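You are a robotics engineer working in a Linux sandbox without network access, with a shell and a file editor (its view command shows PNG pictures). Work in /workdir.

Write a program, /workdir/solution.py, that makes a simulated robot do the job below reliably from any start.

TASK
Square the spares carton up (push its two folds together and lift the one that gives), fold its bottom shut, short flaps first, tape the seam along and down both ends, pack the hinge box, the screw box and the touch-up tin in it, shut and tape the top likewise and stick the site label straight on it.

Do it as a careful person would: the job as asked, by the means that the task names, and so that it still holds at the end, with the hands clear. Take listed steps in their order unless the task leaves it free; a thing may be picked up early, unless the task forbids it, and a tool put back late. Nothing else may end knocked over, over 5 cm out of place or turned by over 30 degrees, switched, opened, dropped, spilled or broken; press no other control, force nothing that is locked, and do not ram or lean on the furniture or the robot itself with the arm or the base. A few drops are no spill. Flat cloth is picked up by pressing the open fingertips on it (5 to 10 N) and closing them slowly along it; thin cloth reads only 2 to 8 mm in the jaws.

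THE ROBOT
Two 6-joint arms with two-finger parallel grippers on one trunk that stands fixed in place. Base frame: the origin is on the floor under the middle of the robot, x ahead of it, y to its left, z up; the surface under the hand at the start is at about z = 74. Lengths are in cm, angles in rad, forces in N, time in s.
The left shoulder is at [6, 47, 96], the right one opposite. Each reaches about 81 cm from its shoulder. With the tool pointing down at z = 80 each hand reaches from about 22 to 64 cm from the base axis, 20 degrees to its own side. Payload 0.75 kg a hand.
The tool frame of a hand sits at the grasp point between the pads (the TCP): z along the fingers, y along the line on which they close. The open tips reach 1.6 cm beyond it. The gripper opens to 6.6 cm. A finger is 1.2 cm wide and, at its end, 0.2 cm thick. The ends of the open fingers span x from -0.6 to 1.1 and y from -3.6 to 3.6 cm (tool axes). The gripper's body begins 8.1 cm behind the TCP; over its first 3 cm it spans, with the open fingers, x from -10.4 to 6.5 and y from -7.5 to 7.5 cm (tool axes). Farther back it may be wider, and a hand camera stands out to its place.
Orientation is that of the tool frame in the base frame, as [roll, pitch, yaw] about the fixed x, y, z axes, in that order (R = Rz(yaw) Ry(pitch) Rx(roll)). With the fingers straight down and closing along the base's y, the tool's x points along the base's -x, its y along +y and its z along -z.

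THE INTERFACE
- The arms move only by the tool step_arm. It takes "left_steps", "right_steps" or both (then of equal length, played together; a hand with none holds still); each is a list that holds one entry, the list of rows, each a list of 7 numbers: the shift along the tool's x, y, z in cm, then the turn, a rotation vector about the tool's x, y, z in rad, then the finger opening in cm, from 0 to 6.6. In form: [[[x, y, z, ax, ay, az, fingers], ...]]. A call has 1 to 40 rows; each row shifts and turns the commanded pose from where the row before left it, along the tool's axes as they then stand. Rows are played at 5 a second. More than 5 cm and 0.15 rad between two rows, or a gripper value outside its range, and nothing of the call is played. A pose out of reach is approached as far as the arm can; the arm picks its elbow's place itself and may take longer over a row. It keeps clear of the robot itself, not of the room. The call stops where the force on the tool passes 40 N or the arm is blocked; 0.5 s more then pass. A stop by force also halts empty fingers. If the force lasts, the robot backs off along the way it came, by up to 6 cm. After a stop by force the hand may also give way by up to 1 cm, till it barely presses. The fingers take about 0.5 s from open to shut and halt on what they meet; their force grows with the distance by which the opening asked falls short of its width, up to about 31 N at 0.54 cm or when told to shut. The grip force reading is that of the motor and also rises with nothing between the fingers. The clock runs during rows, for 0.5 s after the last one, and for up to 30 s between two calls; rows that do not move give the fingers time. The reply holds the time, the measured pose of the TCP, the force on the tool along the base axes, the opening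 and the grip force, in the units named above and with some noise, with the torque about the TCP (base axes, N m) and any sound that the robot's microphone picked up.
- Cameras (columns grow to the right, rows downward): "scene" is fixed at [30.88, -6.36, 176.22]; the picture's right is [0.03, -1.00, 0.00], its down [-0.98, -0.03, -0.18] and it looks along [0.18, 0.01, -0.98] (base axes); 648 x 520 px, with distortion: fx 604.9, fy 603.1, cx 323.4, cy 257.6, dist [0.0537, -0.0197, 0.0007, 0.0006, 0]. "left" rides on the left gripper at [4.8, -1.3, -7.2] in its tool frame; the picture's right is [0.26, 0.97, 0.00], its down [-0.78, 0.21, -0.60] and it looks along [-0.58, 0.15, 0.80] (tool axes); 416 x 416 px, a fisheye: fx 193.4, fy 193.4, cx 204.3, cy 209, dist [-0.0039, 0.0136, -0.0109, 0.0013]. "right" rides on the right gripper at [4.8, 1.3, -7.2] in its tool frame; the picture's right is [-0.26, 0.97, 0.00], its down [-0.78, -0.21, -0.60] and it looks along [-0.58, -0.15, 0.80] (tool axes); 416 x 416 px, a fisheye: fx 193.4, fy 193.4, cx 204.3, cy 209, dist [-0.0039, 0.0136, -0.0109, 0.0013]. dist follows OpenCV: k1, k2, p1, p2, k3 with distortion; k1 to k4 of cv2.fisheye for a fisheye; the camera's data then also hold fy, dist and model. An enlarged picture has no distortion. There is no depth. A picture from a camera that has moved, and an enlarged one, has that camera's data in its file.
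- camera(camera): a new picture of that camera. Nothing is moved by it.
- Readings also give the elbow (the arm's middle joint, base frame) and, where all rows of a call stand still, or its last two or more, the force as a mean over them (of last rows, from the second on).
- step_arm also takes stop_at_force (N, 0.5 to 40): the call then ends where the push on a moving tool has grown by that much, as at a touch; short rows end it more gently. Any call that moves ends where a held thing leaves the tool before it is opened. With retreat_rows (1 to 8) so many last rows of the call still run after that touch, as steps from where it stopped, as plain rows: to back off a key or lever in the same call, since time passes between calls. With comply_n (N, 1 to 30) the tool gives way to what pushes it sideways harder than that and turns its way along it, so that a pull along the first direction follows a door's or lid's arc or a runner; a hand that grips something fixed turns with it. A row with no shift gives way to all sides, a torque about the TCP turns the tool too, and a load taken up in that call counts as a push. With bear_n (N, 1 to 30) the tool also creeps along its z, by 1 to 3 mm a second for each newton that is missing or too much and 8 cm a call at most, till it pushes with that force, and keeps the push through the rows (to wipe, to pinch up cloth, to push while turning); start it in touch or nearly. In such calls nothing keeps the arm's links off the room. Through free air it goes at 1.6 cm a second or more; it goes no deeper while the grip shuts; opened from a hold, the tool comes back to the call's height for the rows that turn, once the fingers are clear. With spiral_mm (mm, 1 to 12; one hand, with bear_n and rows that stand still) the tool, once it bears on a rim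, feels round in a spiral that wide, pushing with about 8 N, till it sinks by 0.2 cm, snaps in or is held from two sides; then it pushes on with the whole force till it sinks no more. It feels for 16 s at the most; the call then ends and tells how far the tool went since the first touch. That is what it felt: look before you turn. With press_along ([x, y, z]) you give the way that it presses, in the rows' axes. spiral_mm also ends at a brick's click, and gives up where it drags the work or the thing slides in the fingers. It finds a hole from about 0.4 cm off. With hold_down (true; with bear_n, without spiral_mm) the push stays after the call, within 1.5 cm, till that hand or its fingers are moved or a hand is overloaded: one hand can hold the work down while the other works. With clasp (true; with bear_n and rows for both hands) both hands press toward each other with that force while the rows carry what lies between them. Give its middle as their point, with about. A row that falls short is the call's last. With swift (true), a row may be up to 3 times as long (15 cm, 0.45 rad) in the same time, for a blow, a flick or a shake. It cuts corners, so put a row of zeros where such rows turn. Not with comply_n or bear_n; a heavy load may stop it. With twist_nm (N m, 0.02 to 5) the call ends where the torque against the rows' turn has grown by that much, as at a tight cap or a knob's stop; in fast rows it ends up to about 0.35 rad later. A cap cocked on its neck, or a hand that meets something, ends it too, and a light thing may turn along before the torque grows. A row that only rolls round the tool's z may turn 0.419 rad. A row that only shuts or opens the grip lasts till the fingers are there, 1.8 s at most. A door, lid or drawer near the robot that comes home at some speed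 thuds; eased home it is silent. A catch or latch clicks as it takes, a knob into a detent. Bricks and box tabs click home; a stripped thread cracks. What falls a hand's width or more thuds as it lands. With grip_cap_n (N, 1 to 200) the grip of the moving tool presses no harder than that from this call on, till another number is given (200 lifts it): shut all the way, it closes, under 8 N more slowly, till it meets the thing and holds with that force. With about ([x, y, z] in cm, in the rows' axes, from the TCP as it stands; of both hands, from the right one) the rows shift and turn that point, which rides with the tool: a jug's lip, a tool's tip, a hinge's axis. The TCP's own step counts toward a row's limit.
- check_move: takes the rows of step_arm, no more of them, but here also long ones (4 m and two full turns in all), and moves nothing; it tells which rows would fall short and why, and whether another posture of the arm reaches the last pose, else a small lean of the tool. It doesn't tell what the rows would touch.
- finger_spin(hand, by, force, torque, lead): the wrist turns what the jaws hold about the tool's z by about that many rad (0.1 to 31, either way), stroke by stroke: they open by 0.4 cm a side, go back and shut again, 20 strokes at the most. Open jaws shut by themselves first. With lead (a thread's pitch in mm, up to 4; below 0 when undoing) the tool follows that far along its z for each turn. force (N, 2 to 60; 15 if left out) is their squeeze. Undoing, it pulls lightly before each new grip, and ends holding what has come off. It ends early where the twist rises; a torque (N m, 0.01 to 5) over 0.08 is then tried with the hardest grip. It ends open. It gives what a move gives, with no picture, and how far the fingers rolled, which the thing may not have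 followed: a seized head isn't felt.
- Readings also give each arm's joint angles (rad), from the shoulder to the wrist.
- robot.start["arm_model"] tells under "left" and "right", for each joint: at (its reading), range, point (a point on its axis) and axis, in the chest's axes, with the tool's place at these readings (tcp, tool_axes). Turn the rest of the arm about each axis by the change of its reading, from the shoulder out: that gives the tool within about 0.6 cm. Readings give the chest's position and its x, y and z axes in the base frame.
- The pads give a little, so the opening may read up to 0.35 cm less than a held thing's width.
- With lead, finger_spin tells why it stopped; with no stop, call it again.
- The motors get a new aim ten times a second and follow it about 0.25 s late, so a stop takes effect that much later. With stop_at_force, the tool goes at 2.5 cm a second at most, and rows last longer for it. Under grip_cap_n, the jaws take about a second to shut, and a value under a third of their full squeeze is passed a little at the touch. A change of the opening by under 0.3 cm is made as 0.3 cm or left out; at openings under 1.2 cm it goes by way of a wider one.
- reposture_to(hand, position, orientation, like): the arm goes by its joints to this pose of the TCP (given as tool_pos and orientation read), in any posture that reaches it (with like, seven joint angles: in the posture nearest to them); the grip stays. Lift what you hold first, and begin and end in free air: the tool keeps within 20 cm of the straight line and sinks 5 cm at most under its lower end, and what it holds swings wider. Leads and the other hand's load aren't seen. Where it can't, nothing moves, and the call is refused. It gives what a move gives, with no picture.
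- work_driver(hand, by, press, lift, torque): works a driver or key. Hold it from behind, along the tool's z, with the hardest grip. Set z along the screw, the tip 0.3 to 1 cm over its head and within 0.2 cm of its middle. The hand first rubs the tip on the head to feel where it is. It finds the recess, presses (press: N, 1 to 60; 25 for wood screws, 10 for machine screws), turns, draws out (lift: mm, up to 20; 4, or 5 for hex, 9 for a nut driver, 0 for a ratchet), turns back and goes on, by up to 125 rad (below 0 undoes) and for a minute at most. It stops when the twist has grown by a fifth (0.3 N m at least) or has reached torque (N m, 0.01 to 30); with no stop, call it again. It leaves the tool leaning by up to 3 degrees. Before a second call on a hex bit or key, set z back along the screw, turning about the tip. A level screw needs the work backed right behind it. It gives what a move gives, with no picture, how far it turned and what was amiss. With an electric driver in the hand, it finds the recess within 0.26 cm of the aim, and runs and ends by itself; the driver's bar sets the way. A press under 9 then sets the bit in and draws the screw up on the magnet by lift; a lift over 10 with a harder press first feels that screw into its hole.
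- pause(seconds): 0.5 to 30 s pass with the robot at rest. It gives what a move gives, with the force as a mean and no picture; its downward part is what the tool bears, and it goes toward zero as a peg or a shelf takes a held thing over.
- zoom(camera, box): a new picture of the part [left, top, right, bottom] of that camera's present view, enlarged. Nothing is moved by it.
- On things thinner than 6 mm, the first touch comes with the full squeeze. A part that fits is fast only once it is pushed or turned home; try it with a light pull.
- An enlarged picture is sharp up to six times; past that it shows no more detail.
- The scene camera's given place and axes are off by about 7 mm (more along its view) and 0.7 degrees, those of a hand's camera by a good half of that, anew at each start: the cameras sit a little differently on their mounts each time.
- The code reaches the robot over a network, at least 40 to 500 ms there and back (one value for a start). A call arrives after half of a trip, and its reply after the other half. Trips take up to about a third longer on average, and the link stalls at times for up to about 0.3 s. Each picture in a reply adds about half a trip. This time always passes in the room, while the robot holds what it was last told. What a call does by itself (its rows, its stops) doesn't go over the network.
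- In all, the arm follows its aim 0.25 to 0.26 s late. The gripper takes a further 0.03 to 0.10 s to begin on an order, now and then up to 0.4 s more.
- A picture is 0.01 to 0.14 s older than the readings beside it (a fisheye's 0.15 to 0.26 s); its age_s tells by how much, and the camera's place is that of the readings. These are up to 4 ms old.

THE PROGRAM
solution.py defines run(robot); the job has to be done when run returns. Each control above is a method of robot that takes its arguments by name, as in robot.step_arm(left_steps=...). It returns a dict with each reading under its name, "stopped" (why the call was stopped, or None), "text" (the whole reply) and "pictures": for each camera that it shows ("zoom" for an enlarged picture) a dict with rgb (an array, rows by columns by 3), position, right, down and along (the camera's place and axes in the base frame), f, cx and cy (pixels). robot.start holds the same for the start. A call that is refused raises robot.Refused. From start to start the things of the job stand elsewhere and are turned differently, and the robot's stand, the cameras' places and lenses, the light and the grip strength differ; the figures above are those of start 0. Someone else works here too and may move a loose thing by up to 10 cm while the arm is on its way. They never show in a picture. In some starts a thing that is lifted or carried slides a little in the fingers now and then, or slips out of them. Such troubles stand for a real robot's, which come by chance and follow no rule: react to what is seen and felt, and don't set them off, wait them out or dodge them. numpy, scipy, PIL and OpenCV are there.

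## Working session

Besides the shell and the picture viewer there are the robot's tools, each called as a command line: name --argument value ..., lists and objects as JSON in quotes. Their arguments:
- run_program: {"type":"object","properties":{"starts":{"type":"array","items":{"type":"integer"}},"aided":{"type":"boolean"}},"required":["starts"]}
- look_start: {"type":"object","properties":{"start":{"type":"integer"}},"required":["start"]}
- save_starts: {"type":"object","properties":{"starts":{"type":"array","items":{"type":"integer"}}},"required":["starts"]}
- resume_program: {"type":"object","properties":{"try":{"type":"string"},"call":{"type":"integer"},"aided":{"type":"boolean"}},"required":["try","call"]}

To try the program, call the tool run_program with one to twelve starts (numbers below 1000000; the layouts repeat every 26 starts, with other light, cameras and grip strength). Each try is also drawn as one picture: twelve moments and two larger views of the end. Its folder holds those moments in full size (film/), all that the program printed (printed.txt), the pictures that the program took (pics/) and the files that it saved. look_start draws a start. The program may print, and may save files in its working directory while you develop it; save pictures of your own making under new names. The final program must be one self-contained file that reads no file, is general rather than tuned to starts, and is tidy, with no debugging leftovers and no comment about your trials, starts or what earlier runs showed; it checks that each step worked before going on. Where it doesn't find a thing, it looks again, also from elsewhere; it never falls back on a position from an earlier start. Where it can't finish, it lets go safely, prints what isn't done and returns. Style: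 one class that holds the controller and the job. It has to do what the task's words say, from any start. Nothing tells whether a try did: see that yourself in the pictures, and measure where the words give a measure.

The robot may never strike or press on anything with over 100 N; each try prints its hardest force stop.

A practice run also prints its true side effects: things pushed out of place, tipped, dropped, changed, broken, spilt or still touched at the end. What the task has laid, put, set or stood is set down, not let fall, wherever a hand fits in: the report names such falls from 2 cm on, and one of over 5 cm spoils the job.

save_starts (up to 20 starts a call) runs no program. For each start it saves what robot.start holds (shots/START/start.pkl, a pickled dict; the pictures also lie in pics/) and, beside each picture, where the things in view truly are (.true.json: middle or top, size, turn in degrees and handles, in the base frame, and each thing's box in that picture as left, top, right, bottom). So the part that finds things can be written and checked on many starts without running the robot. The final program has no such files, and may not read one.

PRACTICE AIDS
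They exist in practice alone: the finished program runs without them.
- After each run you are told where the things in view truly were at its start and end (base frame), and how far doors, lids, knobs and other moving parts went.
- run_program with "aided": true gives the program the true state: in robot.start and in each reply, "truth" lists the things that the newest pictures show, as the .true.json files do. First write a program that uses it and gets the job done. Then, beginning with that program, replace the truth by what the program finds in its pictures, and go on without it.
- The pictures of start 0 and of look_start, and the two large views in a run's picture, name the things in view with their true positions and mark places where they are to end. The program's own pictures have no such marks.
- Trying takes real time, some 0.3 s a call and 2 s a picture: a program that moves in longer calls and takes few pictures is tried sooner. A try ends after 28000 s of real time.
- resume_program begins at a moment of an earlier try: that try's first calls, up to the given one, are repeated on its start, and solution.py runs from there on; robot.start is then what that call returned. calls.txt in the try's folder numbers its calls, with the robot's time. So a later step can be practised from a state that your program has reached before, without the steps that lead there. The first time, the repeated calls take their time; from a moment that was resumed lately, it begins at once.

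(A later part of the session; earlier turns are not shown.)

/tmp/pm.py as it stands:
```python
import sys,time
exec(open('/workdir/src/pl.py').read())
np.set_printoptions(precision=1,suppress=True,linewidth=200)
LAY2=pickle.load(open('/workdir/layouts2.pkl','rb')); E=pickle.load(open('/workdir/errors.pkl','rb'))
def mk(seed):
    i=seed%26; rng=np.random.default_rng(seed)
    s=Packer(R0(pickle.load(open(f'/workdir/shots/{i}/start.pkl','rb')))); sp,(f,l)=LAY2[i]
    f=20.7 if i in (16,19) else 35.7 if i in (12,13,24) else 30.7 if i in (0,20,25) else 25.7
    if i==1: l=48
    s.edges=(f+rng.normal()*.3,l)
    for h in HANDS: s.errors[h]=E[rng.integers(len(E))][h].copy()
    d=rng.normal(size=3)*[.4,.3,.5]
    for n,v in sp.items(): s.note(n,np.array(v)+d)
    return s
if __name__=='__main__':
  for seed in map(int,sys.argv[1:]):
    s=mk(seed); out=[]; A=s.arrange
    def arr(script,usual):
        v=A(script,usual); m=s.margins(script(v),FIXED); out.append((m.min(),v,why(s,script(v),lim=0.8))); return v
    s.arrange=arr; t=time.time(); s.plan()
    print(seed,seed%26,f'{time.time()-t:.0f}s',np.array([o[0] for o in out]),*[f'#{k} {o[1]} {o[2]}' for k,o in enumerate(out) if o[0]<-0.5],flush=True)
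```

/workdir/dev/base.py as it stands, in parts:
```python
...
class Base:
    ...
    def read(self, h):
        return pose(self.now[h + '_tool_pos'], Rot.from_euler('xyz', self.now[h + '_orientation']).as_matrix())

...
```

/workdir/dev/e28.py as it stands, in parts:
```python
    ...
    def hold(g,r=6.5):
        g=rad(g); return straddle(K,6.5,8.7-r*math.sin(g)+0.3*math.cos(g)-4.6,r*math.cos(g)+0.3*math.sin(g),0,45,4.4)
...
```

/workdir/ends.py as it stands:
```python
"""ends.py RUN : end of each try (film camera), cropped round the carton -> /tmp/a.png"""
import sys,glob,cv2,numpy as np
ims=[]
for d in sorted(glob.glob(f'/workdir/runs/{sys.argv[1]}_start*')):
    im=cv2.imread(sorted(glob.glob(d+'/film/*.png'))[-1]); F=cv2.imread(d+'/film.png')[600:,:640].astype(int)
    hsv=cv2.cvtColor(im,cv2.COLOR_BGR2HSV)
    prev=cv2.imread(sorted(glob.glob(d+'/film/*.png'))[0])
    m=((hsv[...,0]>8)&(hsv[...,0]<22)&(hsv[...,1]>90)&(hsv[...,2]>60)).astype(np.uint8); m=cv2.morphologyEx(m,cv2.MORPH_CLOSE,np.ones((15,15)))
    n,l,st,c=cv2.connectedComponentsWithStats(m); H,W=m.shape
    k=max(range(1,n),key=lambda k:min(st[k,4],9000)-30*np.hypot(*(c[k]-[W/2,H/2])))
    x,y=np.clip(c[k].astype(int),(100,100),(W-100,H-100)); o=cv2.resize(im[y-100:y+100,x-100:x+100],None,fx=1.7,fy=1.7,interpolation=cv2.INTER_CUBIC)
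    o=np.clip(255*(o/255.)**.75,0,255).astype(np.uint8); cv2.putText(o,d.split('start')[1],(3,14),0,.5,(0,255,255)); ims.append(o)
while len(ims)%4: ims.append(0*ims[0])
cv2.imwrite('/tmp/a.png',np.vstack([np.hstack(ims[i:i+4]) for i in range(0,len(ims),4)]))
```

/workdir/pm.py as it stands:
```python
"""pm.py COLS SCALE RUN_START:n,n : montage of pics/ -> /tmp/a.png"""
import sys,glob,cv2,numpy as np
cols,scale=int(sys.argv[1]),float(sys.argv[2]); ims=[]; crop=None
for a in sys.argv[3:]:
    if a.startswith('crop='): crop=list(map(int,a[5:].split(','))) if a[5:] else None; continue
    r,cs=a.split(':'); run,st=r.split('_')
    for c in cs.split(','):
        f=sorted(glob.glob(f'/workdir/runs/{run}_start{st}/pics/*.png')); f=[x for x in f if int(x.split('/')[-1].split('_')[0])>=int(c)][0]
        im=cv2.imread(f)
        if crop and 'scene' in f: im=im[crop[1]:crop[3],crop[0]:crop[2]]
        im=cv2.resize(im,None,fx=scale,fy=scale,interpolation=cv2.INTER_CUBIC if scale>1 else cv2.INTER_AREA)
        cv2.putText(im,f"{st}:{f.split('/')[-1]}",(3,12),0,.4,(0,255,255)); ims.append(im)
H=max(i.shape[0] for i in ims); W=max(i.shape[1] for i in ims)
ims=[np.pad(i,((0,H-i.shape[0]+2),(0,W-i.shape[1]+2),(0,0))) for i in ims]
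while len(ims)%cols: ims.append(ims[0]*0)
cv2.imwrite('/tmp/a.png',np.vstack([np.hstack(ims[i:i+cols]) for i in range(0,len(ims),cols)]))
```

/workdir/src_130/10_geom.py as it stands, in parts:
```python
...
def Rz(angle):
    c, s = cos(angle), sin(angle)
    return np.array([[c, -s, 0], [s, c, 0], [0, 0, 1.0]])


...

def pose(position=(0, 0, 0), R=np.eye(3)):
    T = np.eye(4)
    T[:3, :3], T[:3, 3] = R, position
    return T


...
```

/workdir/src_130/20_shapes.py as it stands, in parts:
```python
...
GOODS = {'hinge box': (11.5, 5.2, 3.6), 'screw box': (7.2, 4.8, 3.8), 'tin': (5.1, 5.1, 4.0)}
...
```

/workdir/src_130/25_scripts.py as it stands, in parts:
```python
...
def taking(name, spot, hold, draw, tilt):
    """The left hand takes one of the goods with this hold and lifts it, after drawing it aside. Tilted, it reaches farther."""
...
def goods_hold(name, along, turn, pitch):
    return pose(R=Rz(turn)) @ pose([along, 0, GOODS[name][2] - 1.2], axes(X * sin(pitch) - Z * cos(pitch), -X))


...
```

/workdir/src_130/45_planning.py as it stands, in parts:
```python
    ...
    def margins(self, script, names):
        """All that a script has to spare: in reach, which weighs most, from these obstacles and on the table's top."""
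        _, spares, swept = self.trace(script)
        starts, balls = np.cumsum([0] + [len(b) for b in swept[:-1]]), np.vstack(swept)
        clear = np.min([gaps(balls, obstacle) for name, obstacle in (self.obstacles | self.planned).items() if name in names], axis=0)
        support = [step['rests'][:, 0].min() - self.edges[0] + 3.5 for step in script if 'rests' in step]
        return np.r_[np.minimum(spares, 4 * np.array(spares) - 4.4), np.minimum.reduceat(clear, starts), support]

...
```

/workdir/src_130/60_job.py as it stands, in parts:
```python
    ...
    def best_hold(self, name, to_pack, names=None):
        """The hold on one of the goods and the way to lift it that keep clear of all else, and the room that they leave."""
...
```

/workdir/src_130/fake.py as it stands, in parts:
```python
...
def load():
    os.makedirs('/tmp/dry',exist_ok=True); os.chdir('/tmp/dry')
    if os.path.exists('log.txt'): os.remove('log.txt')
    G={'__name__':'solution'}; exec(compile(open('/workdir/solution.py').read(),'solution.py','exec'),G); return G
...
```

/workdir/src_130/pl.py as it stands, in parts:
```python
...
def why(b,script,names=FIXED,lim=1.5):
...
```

View /tmp/a.png

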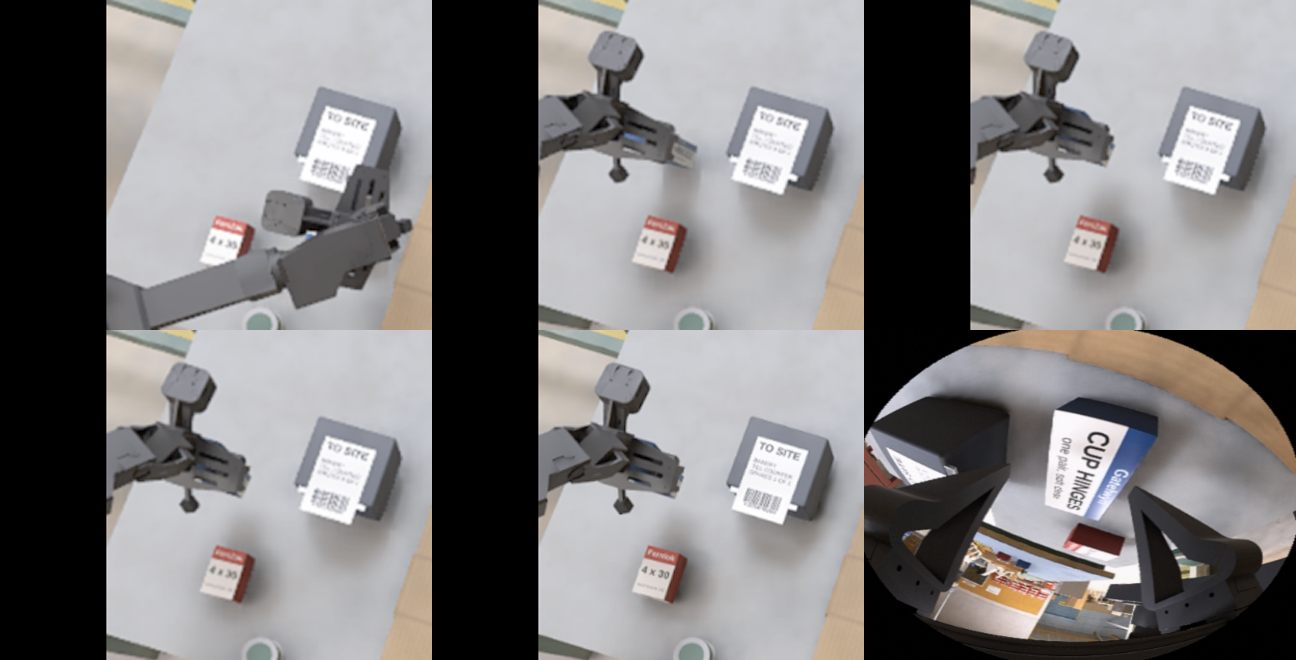

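```bash
cd /workdir; cat > solution.py <<'EOF'
def run(robot):
    print({k: v for k, v in robot.start.items() if k.startswith('left')})
    for c in ('left', 'scene'):
        r = robot.camera(camera=c)
        print([t for t in r.get('truth', []) if 'hinge' in str(t)[:60]])
    robot.zoom(camera='scene', box=[130, 130, 330, 330])
EOF
```

```text
(no output)
```

resume_program --try "131_start194048" --call 57 --aided true

```text
start 194048: the program ran to its end; ended at 122 s after 3 calls; force stops 0; side effects: site hinges is still touched; picture: runs/132_start194048/film.png
truly, at the start (base frame, cm): hinge box middle [45.1, 8.9, 75.8], turned 98.0 degrees; spares carton inside top [40.5, -11.5, 82.8], turned -90.0 degrees; screw box middle [38.4, 25.3, 75.9], turned -87.0 degrees; touch-up tin middle [28.6, 16.1, 76.0], turned -62.0 degrees; site label middle [55.5, 13.0, 81.5], turned -90.0 degrees; spares carton left bottom flap middle [36.0, -8.0, 74.9], turned to 0.0 degrees (shut 90.0, open 0.0); spares carton front bottom flap middle [35.6, -11.5, 74.2], turned to 0.0 degrees (shut 90.0, open 0.0); spares carton left wall middle [45.0, -8.0, 74.9], turned to 2.0 degrees (shut 90.0, open 0.0); label feeder middle [58.1, 13.0, 77.7], turned -90.0 degrees; spares carton back bottom flap middle [35.6, -28.5, 75.2], turned to 0.0 degrees (shut 90.0, open 0.0); spares carton left top flap middle [54.0, -8.0, 74.9], turned to 0.0 degrees (shut 90.0, open 0.0); spares carton back wall middle [45.0, -28.5, 75.2], turned to 178.0 degrees (shut 90.0, open 0.0); spares carton front top flap middle [54.4, -11.5, 74.2], turned to 0.0 degrees (shut 90.0, open 0.0)
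truly, at the end (base frame, cm): spares carton middle [45.0, -11.5, 74.2], turned -90.0 degrees; hinge box middle [45.2, 8.8, 84.4], turned 98.0 degrees; spares carton inside top [40.5, -11.5, 82.8], turned -90.0 degrees; screw box middle [38.4, 25.3, 75.9], turned -87.0 degrees; touch-up tin middle [28.6, 16.1, 76.0], turned -62.0 degrees; site label middle [55.5, 13.0, 81.5], turned -90.0 degrees; label feeder middle [58.1, 13.0, 77.7], turned -90.0 degrees; spares carton left wall middle [45.0, -8.0, 74.9], turned to 2.0 degrees (shut 90.0, open 0.0); spares carton left top flap middle [54.0, -8.0, 74.9], turned to 0.0 degrees (shut 90.0, open 0.0); spares carton left bottom flap middle [36.0, -8.0, 74.9], turned to 0.0 degrees (shut 90.0, open 0.0); spares carton front top flap middle [54.4, -11.5, 74.2], turned to 0.0 degrees (shut 90.0, open 0.0); spares carton front bottom flap middle [35.6, -11.5, 74.2], turned to 0.0 degrees (shut 90.0, open 0.0); spares carton back wall middle [45.0, -28.5, 75.2], turned to 178.0 degrees (shut 90.0, open 0.0); spares carton back top flap middle [54.4, -28.5, 75.2], turned to 0.0 degrees (shut 90.0, open 0.0); spares carton back bottom flap middle [35.6, -28.5, 75.2], turned to 0.0 degrees (shut 90.0, open 0.0); red tape gun middle [45.9, -53.3, 76.9], turned 5.0 degrees
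truly, parts that move: spares carton left bottom flap turns from 90 (shut) to 0 (open) degrees: 0 at the start, 0 to 0 on the way, 0 at the end; spares carton front bottom flap turns from 90 (shut) to 0 (open) degrees: 0 at the start, 0 to 0 on the way, 0 at the end; spares carton left wall turns from 90 (shut) to 0 (open) degrees: 2 at the start, 2 to 2 on the way, 2 at the end; spares carton back bottom flap turns from 90 (shut) to 0 (open) degrees: 0 at the start, 0 to 0 on the way, 0 at the end; spares carton left top flap turns from 90 (shut) to 0 (open) degrees: 0 at the start, 0 to 0 on the way, 0 at the end; spares carton back wall turns from 90 (shut) to 0 (open) degrees: 178 at the start, 178 to 178 on the way, 178 at the end; spares carton front top flap turns from 90 (shut) to 0 (open) degrees: 0 at the start, 0 to 0 on the way, 0 at the end; spares carton back top flap turns from 90 (shut) to 0 (open) degrees: 0 at the start, 0 to 0 on the way, 0 at the end
{'left_tool_pos': [45.15, 5.88, 85.95], 'left_orientation': [-2.812, 0.323, -1.426], 'left_force': [1.4, -1.9, -6.0], 'left_torque': [-0.14, -0.09, -0.07], 'left_gripper_width': 5.59, 'left_grasp_force': 14.0, 'left_joint angles': [0.96, 1.025, 0.0, 0.635, -0.438, 1.614, 2.632], 'left_elbow': [22.5, 23.48, 106.5], "left joints allow a turn about the tool's z of": [5.585, -0.349]}
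[{'name': 'hinge box', 'centre': [45.2, 8.8, 84.4], 'size': [11.5, 5.2, 3.6], 'yaw': 98.0, 'tilt': 1, 'foot_top_z': [82.5, 86.2]}]
[{'name': 'hinge box', 'centre': [45.2, 8.8, 84.4], 'size': [11.5, 5.2, 3.6], 'yaw': 98.0, 'tilt': 1, 'foot_top_z': [82.5, 86.2]}]
```

resume_program --try "131_start194048" --call 58 --aided true

```text
start 194048: the program ran to its end; ended at 128 s after 3 calls; force stops 0; side effects: site hinges is still touched; picture: runs/133_start194048/film.png
truly, at the start (base frame, cm): hinge box middle [45.1, 8.9, 75.8], turned 98.0 degrees; spares carton inside top [40.5, -11.5, 82.8], turned -90.0 degrees; screw box middle [38.4, 25.3, 75.9], turned -87.0 degrees; touch-up tin middle [28.6, 16.1, 76.0], turned -62.0 degrees; site label middle [55.5, 13.0, 81.5], turned -90.0 degrees; spares carton left bottom flap middle [36.0, -8.0, 74.9], turned to 0.0 degrees (shut 90.0, open 0.0); spares carton front bottom flap middle [35.6, -11.5, 74.2], turned to 0.0 degrees (shut 90.0, open 0.0); spares carton left wall middle [45.0, -8.0, 74.9], turned to 2.0 degrees (shut 90.0, open 0.0); label feeder middle [58.1, 13.0, 77.7], turned -90.0 degrees; spares carton back bottom flap middle [35.6, -28.5, 75.2], turned to 0.0 degrees (shut 90.0, open 0.0); spares carton left top flap middle [54.0, -8.0, 74.9], turned to 0.0 degrees (shut 90.0, open 0.0); spares carton back wall middle [45.0, -28.5, 75.2], turned to 178.0 degrees (shut 90.0, open 0.0); spares carton front top flap middle [54.4, -11.5, 74.2], turned to 0.0 degrees (shut 90.0, open 0.0)
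truly, at the end (base frame, cm): spares carton middle [45.0, -11.5, 74.2], turned -90.0 degrees; hinge box middle [51.7, 28.0, 81.4], turned -16.0 degrees; spares carton inside top [40.5, -11.5, 82.8], turned -90.0 degrees; screw box middle [38.4, 25.3, 75.9], turned -87.0 degrees; touch-up tin middle [28.6, 16.1, 76.0], turned -62.0 degrees; site label middle [55.5, 13.0, 81.5], turned -90.0 degrees; label feeder middle [58.1, 13.0, 77.7], turned -90.0 degrees; spares carton left top flap middle [54.0, -8.0, 74.9], turned to 0.0 degrees (shut 90.0, open 0.0); spares carton left wall middle [45.0, -8.0, 74.9], turned to 2.0 degrees (shut 90.0, open 0.0); spares carton back bottom flap middle [35.6, -28.5, 75.2], turned to 0.0 degrees (shut 90.0, open 0.0); red tape gun middle [45.9, -53.3, 76.9], turned 5.0 degrees; spares carton back wall middle [45.0, -28.5, 75.2], turned to 178.0 degrees (shut 90.0, open 0.0); spares carton left bottom flap middle [36.0, -8.0, 74.9], turned to 0.0 degrees (shut 90.0, open 0.0); spares carton front top flap middle [54.4, -11.5, 74.2], turned to 0.0 degrees (shut 90.0, open 0.0); spares carton front bottom flap middle [35.6, -11.5, 74.2], turned to 0.0 degrees (shut 90.0, open 0.0); spares carton back top flap middle [54.4, -28.5, 75.2], turned to 0.0 degrees (shut 90.0, open 0.0)
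truly, parts that move: spares carton left bottom flap turns from 90 (shut) to 0 (open) degrees: 0 at the start, 0 to 0 on the way, 0 at the end; spares carton front bottom flap turns from 90 (shut) to 0 (open) degrees: 0 at the start, 0 to 0 on the way, 0 at the end; spares carton left wall turns from 90 (shut) to 0 (open) degrees: 2 at the start, 2 to 2 on the way, 2 at the end; spares carton back bottom flap turns from 90 (shut) to 0 (open) degrees: 0 at the start, 0 to 0 on the way, 0 at the end; spares carton left top flap turns from 90 (shut) to 0 (open) degrees: 0 at the start, 0 to 0 on the way, 0 at the end; spares carton back wall turns from 90 (shut) to 0 (open) degrees: 178 at the start, 178 to 178 on the way, 178 at the end; spares carton front top flap turns from 90 (shut) to 0 (open) degrees: 0 at the start, 0 to 0 on the way, 0 at the end; spares carton back top flap turns from 90 (shut) to 0 (open) degrees: 0 at the start, 0 to 0 on the way, 0 at the end
{'left_tool_pos': [51.55, 27.63, 85.25], 'left_orientation': [-3.133, 0.358, 3.116], 'left_force': [7.0, -3.9, -4.9], 'left_torque': [0.05, 0.11, -0.01], 'left_gripper_width': 5.17, 'left_grasp_force': 13.9, 'left_joint angles': [0.459, 0.436, 0.0, 1.726, -0.227, 0.663, 0.586], 'left_elbow': [22.2, 38.98, 120.7], "left joints allow a turn about the tool's z of": [3.665, -2.443]}
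[{'name': 'hinge box', 'centre': [51.7, 28.0, 81.4], 'size': [11.5, 5.2, 3.6], 'yaw': -16.0, 'tilt': 76, 'foot_top_z': [75.1, 87.6]}]
[{'name': 'hinge box', 'centre': [51.7, 28.0, 81.4], 'size': [11.5, 5.2, 3.6], 'yaw': -16.0, 'tilt': 76, 'foot_top_z': [75.1, 87.6]}]
```

```bash
cd /workdir; cp final_131.py solution.py; python3 ends.py 131; for s in 283229 118995 580262 605608; do echo $s; ls runs/131_start$s/pics | grep png | sed -e 's/.png//' -e 's/_left/L/' -e 's/_right/R/' -e 's/_scene/S/' | tail -n +28 | tr '\n' ' '; echo; done
```

```text
283229
064L 065S 069L 081L 085L 097L 100L 113S 114R 115S 118L 129L 130R 131S 134L 135R 136S 143R 144S 147L 148R 149S 169R 170S 172R 173S 176R 177S 180L 181R 182S 193R 194S 197L 198R 199S 209R 210S 213L 214R 215S 221R 222S 225L 226R 227S 238R 239S 242L 243R 244S 257L 258R 259S 272L 273R 274S 278R 284R 285S 290R 291S 329R 330S 341R 342S 345L 346R 347S 352L 353R 354S 362R 363S 368L 369R 370S 382R 383S 386L 387R 388S 398R 399S 402L 404L 405S 408L 419S 420R 421S 424L 430R 431S 438L 444R 445S 452L 458R 459S 466L 467R 468S 474R 475S 478L 479R 480S 490R 491S 494L 495R 496S 508L 509R 510S 522L 523R 524S 528R 534R 535S 539R 540S 621R 622S 628R 629S 639R 640S 641R 642S 645L 646R 647S 651R 652S 657R 658S 660L 661S 668R 669S 672R 673S 675R 676S 681R 682S 698R 699S 
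118995
068L 080L 084L 096L 099L 111L 112R 113S 116L 117R 118S 125R 126S 129L 130R 131S 151R 152S 154R 155S 158R 159S 162L 163R 164S 176R 177S 180L 181R 182S 192R 194S 197L 198R 199S 205R 206S 209L 210R 211S 222R 223S 226L 227R 228S 241L 242R 243S 256L 257R 258S 262R 268R 269S 273R 274S 312R 313S 319R 320S 329R 330S 331R 332S 335L 336R 337S 342L 343R 344S 352R 353S 355R 356S 361R 362S 367L 368R 369S 381R 382S 385L 386R 387S 397R 398S 401L 407R 408S 415L 421R 422S 429L 435R 436S 443L 444R 445S 451R 452S 455L 456R 457S 467R 468S 471L 472R 473S 485L 486R 487S 499L 500R 501S 505R 511R 512S 516R 517S 549R 550S 556R 557S 566R 567S 568R 569S 572L 573R 574S 578R 579S 584R 585S 587L 588S 590L 591S 593L 594S 601R 602S 604R 605S 607R 608S 622R 623S 
580262
069L 081L 085L 097L 098R 099S 102L 103R 105S 112R 113S 116L 117R 118S 138R 140S 143L 144R 145S 156R 157S 160L 161R 162S 168R 169S 172L 173R 174S 185R 186S 189L 190R 191S 204L 205R 206S 219L 220R 221S 225R 232R 233S 238R 239S 277R 278S 289R 290S 293L 294R 295S 300L 301R 302S 310R 311S 316L 317R 318S 331R 332S 335L 336R 337S 347R 348S 351L 357R 358S 365L 371R 372S 379L 381L 382S 385L 391R 392S 399L 400R 401S 407R 408S 411L 412R 413S 423R 424S 427L 428R 429S 441L 442R 443S 455L 456R 457S 461R 467R 468S 472R 473S 507R 508S 514R 515S 525R 526S 527R 528S 531L 532R 533S 537L 538S 545R 546S 548R 549S 551R 552S 566R 567S 
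605608
066L 079L 083L 095L 096R 097S 100L 101R 102S 109R 110S 113L 114R 115S 136R 137S 139R 140S 143R 144S 147L 148R 149S 160R 161S 164L 165R 166S 172R 173S 176L 177R 178S 189R 190S 193L 194R 195S 208L 209R 210S 223L 224R 225S 229R 235R 236S 241R 242S 287R 288S 300R 301S 304L 305R 306S 313L 314R 315S 319R 325R 326S 330R 331S 335R 336S 348L 349R 350S 354R 360R 361S 365R 366S 399R 400S 411R 412S 415L 416R 417S 422L 423R 424S 432R 433S 438L 439R 440S 452R 453S 456L 457R 458S 468R 469S 472L 478R 479S 486L 492R 493S 500L 506R 507S 514L 515R 516S 522R 523S 526L 527R 528S 538R 539S 542L 543R 544S 556L 557R 558S 570L 571R 572S 576R 582R 583S 588R 589S 622R 623S 633R 634S 637L 638R 639S 643R 644S 649R 650S 652L 653S 660R 661S 663R 664S 666R 667S 670R 671S 685R 686S 
```

View /tmp/a.png

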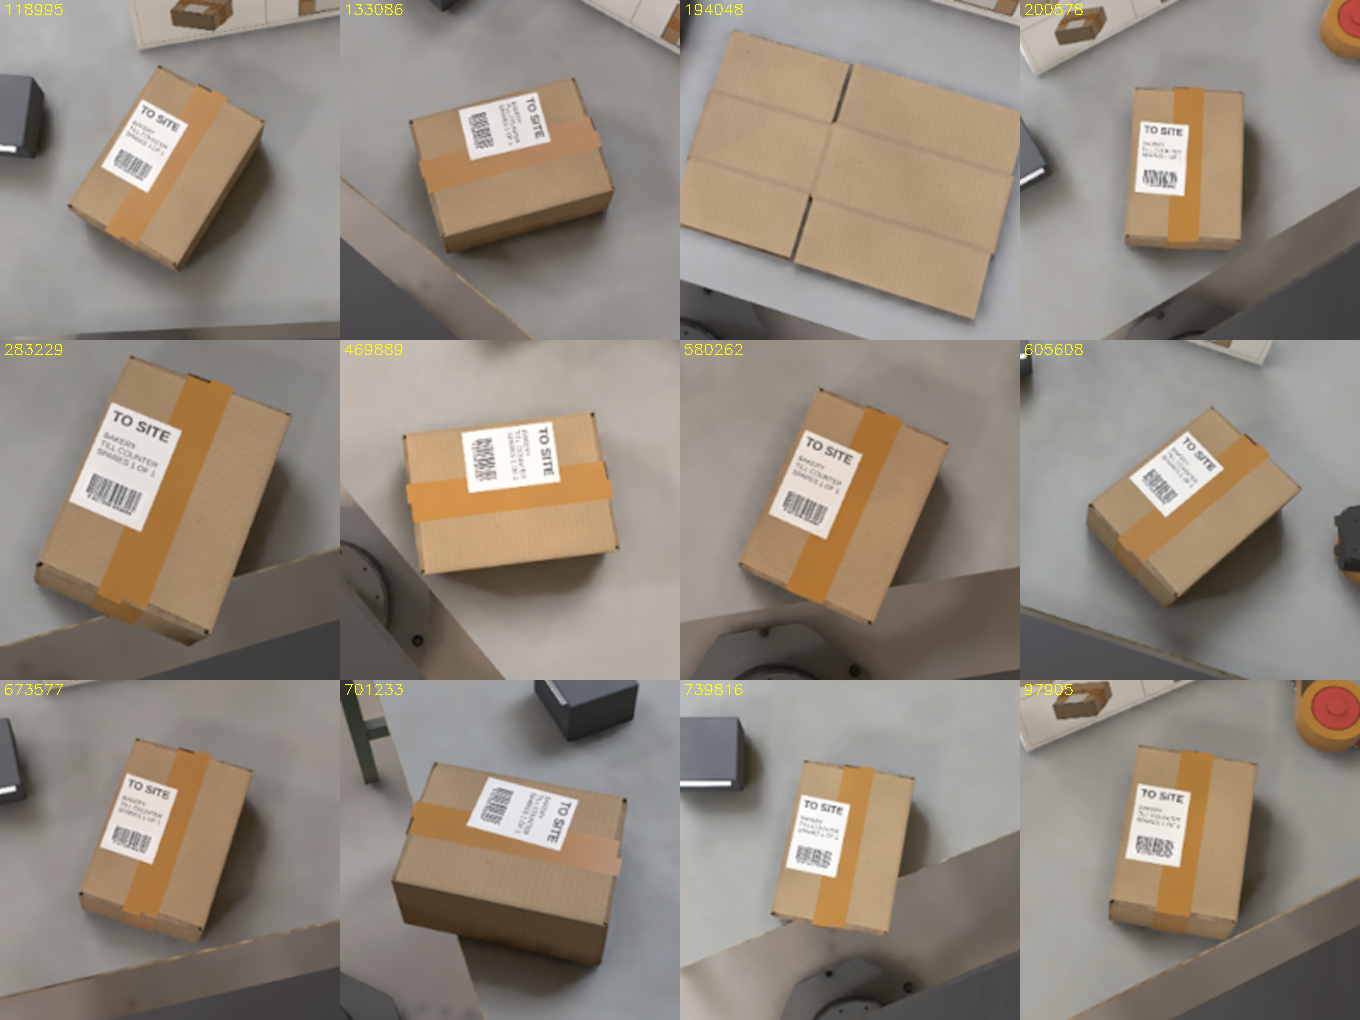

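```bash
cd /workdir; python3 pm.py 4 0.62 118995:312,313,319,320,549,550,556,557 580262:507,508 283229:621,622; grep -c "gun has slipped" runs/12[2-9]_start*/printed.txt runs/12[2-9]_start*/log.txt 2>/dev/null | grep -v ":0"
```

```text
runs/122_start11380/printed.txt:1
runs/126_start38690/log.txt:1
runs/126_start69637/log.txt:1Traceback (most recent call last):
  File "/workdir/pm.py", line 6, in <module>
    r,cs=a.split(':'); run,st=r.split('_')
                       ^^^^^^
ValueError: not enough values to unpack (expected 2, got 1)
```

View /tmp/a.png

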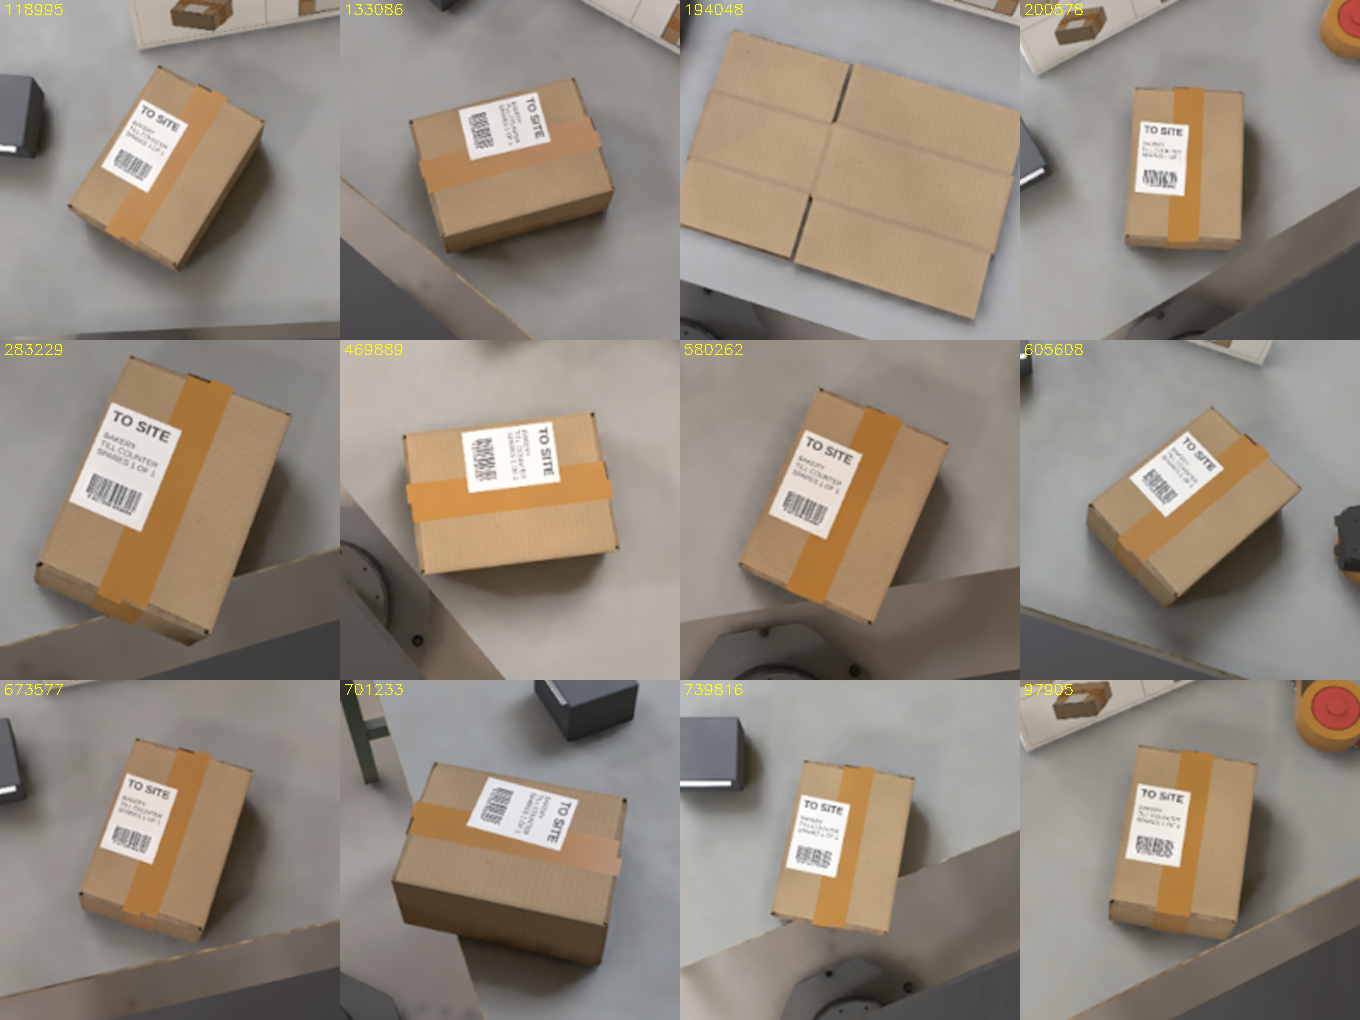

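```bash
cd /workdir; python3 pm.py 4 0.7 131_118995:273,312,319,549 131_580262:472,507 131_283229:539,621
```

```text
(no output)
```

View /tmp/a.png

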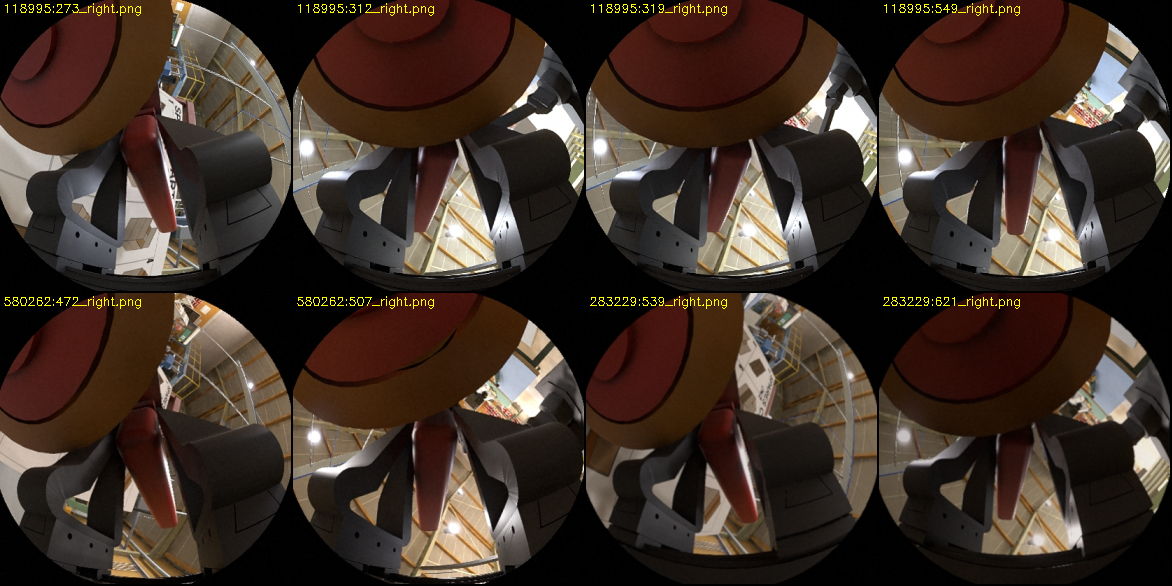

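```bash
cd /workdir; cat > tails.py <<'EOF'
"""tails.py RUN : the close views of both ends after each taping (last of bottom, last of top) -> /tmp/a.png"""
import sys,glob,cv2,json,numpy as np
rows=[]
for d in sorted(glob.glob(f'/workdir/runs/{sys.argv[1]}_start*')):
    fs=sorted(glob.glob(d+'/pics/*.png'),key=lambda f:int(f.split('/')[-1].split('_')[0])); n=[int(f.split('/')[-1].split('_')[0]) for f in fs]; armed=False; got={}
    for i in range(1,len(fs)-2):
        if n[i]-n[i-1]>26: armed=True
        if armed and 'left' in fs[i] and 'right' in fs[i+1]:
            got[json.load(open(fs[i][:-3]+'json'))['position'][2]>104]=(fs[i],fs[i+1]); armed=False
    ims=[]
    for k in (True,False):
        for f in got.get(k,(None,None)):
            o=np.zeros((170,170,3),np.uint8) if f is None else cv2.resize(cv2.imread(f)[20:290,70:340],(170,170),interpolation=cv2.INTER_AREA)
            ims.append(np.uint8(255*(o/255.)**.7))
    r=np.ascontiguousarray(np.pad(np.hstack(ims),((0,3),(0,8),(0,0)))); cv2.putText(r,d.split('start')[1],(3,14),0,.5,(0,255,255)); rows.append(r)
if len(rows)%2: rows.append(0*rows[0])
cv2.imwrite('/tmp/a.png',np.vstack([np.hstack(rows[i:i+2]) for i in range(0,len(rows),2)]))
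EOF
python3 tails.py 131
```

```text
(no output)
```

View /tmp/a.png

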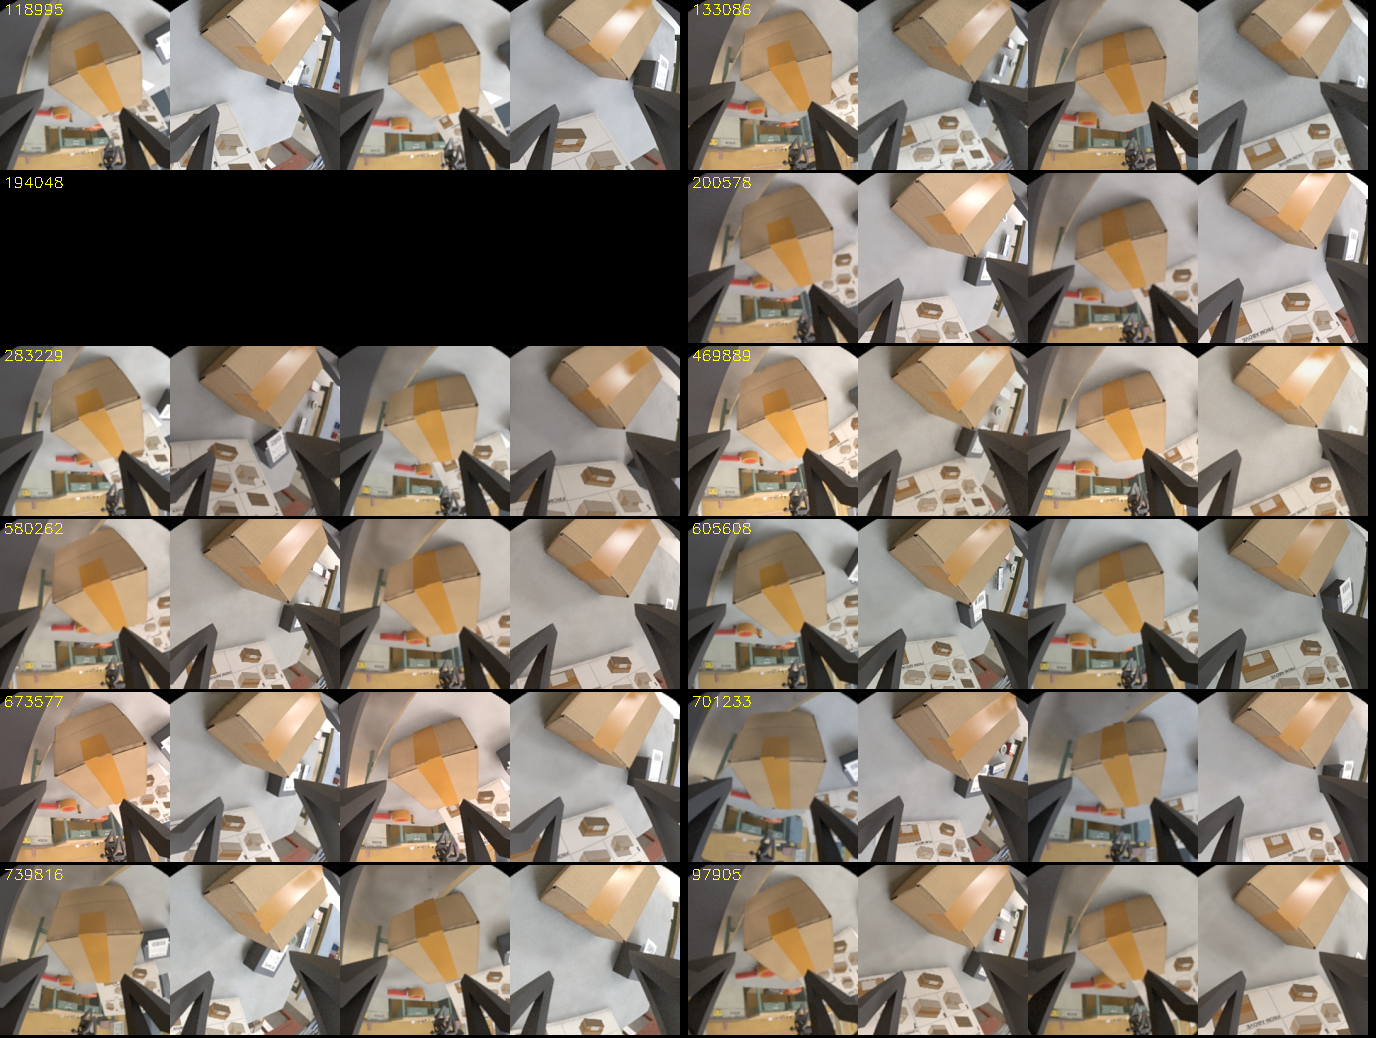

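```bash
cd /workdir/src; cat > /tmp/t3.py <<'EOF'
import sys
sys.argv=sys.argv[:1]
exec(open('/tmp/pm.py').read().split("if __name__")[0])
for seed in list(range(26))+[36,62,88,114]:
    s=mk(seed); out=[]
    for name in GOODS:
        (hold,draw,tilt),room=s.best_hold(name,False)
        if tilt or abs(hold[0,3])>0.1 or room<0.8: out.append(f'{name}: along {hold[0,3]:.1f} pitch {math.degrees(math.acos(-hold[2,2])):.0f} draw {draw.any()} tilt {tilt} room {room:.1f}')
    if out: print(seed,seed%26,out)
s=mk(10); name='hinge box'; away=-2.5*Rz(s.spots['label'][2])[:,0]
R=[]
for tilt,draw,along,pitch,turn in itertools.product((0,8,-8,16,-16),(0,1),(0,1.1,-1.1,2.3,-2.3),(0,19,35),(0,180)):
    sc=taking(name,s.spots[name],goods_hold(name,along,turn,pitch),draw*away,tilt); m=s.margins(sc,s.obstacles.keys()-{'table',name}).min()
    R.append((round(m,1),tilt,draw,along,pitch,turn,why(s,sc,s.obstacles.keys()-{'table',name},0.8)))
for r in sorted(R,reverse=True)[:24]: print(*r)
EOF
python3 /tmp/t3.py
```

```text
2 2 ['tin: along 0.0 pitch 0 draw False tilt 16 room 2.1']
5 5 ['hinge box: along 2.3 pitch 0 draw True tilt 0 room 0.6']
6 6 ['hinge box: along 0.0 pitch 0 draw False tilt 16 room 1.6', 'screw box: along 0.0 pitch 0 draw False tilt 16 room 0.9']
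10 10 ['hinge box: along -2.3 pitch 19 draw False tilt 16 room 1.4']
12 12 ['screw box: along 0.8 pitch 0 draw False tilt 0 room 1.1']
18 18 ['hinge box: along 2.3 pitch 0 draw False tilt 0 room 1.7']
19 19 ['hinge box: along 2.3 pitch 0 draw False tilt 0 room 0.9']
20 20 ['hinge box: along 0.0 pitch 0 draw False tilt 16 room 1.6']
23 23 ['screw box: along 0.0 pitch 0 draw False tilt 16 room 2.4']
25 25 ['hinge box: along 2.3 pitch 19 draw False tilt 0 room 2.5', 'screw box: along 0.0 pitch 0 draw False tilt 16 room 1.3']
36 10 ['hinge box: along -2.3 pitch 0 draw False tilt -16 room 1.2']
62 10 ['hinge box: along -2.3 pitch 19 draw False tilt 16 room 1.4']
88 10 ['hinge box: along -2.3 pitch 19 draw False tilt 16 room 1.4']
114 10 ['hinge box: along -2.3 pitch 19 draw False tilt 16 room 1.3']
1.4 16 1 -2.3 19 0 
1.4 16 0 -2.3 19 0 
1.3 -16 1 2.3 0 180 
1.3 -16 0 2.3 0 180 
0.5 16 1 -1.1 19 0 l2label#8=0.5
0.5 16 0 -1.1 19 0 l2label#8=0.5
0.4 -16 1 1.1 0 180 l2label#3=0.4
0.4 -16 0 1.1 0 180 l2label#3=0.4
0.3 16 1 2.3 0 0 l2label#9=0.3
0.3 16 0 2.3 0 0 l2label#9=0.3
0.3 -8 1 2.3 0 180 l2label#4=0.3
0.3 -8 0 2.3 0 180 l2label#4=0.3
0.3 -16 1 -2.3 19 180 l2label#4=0.3
0.3 -16 0 -2.3 19 180 l2label#4=0.3
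0.2 16 1 1.1 0 0 l2label#9=0.2
0.2 16 0 1.1 0 0 l2label#9=0.2
0.2 -16 1 -1.1 19 180 l2label#4=0.2
0.2 -16 0 -1.1 19 180 l2label#4=0.2
0.1 16 1 2.3 19 0 l2label#9=0.1
0.1 16 1 0 0 0 l1label#5=0.7 l2label#8=0.1
0.1 16 1 -2.3 0 0 l2label#9=0.1
0.1 16 0 2.3 19 0 l2label#9=0.1
0.1 16 0 0 0 0 l1label#5=0.7 l2label#8=0.1
0.1 16 0 -2.3 0 0 l2label#9=0.1
```

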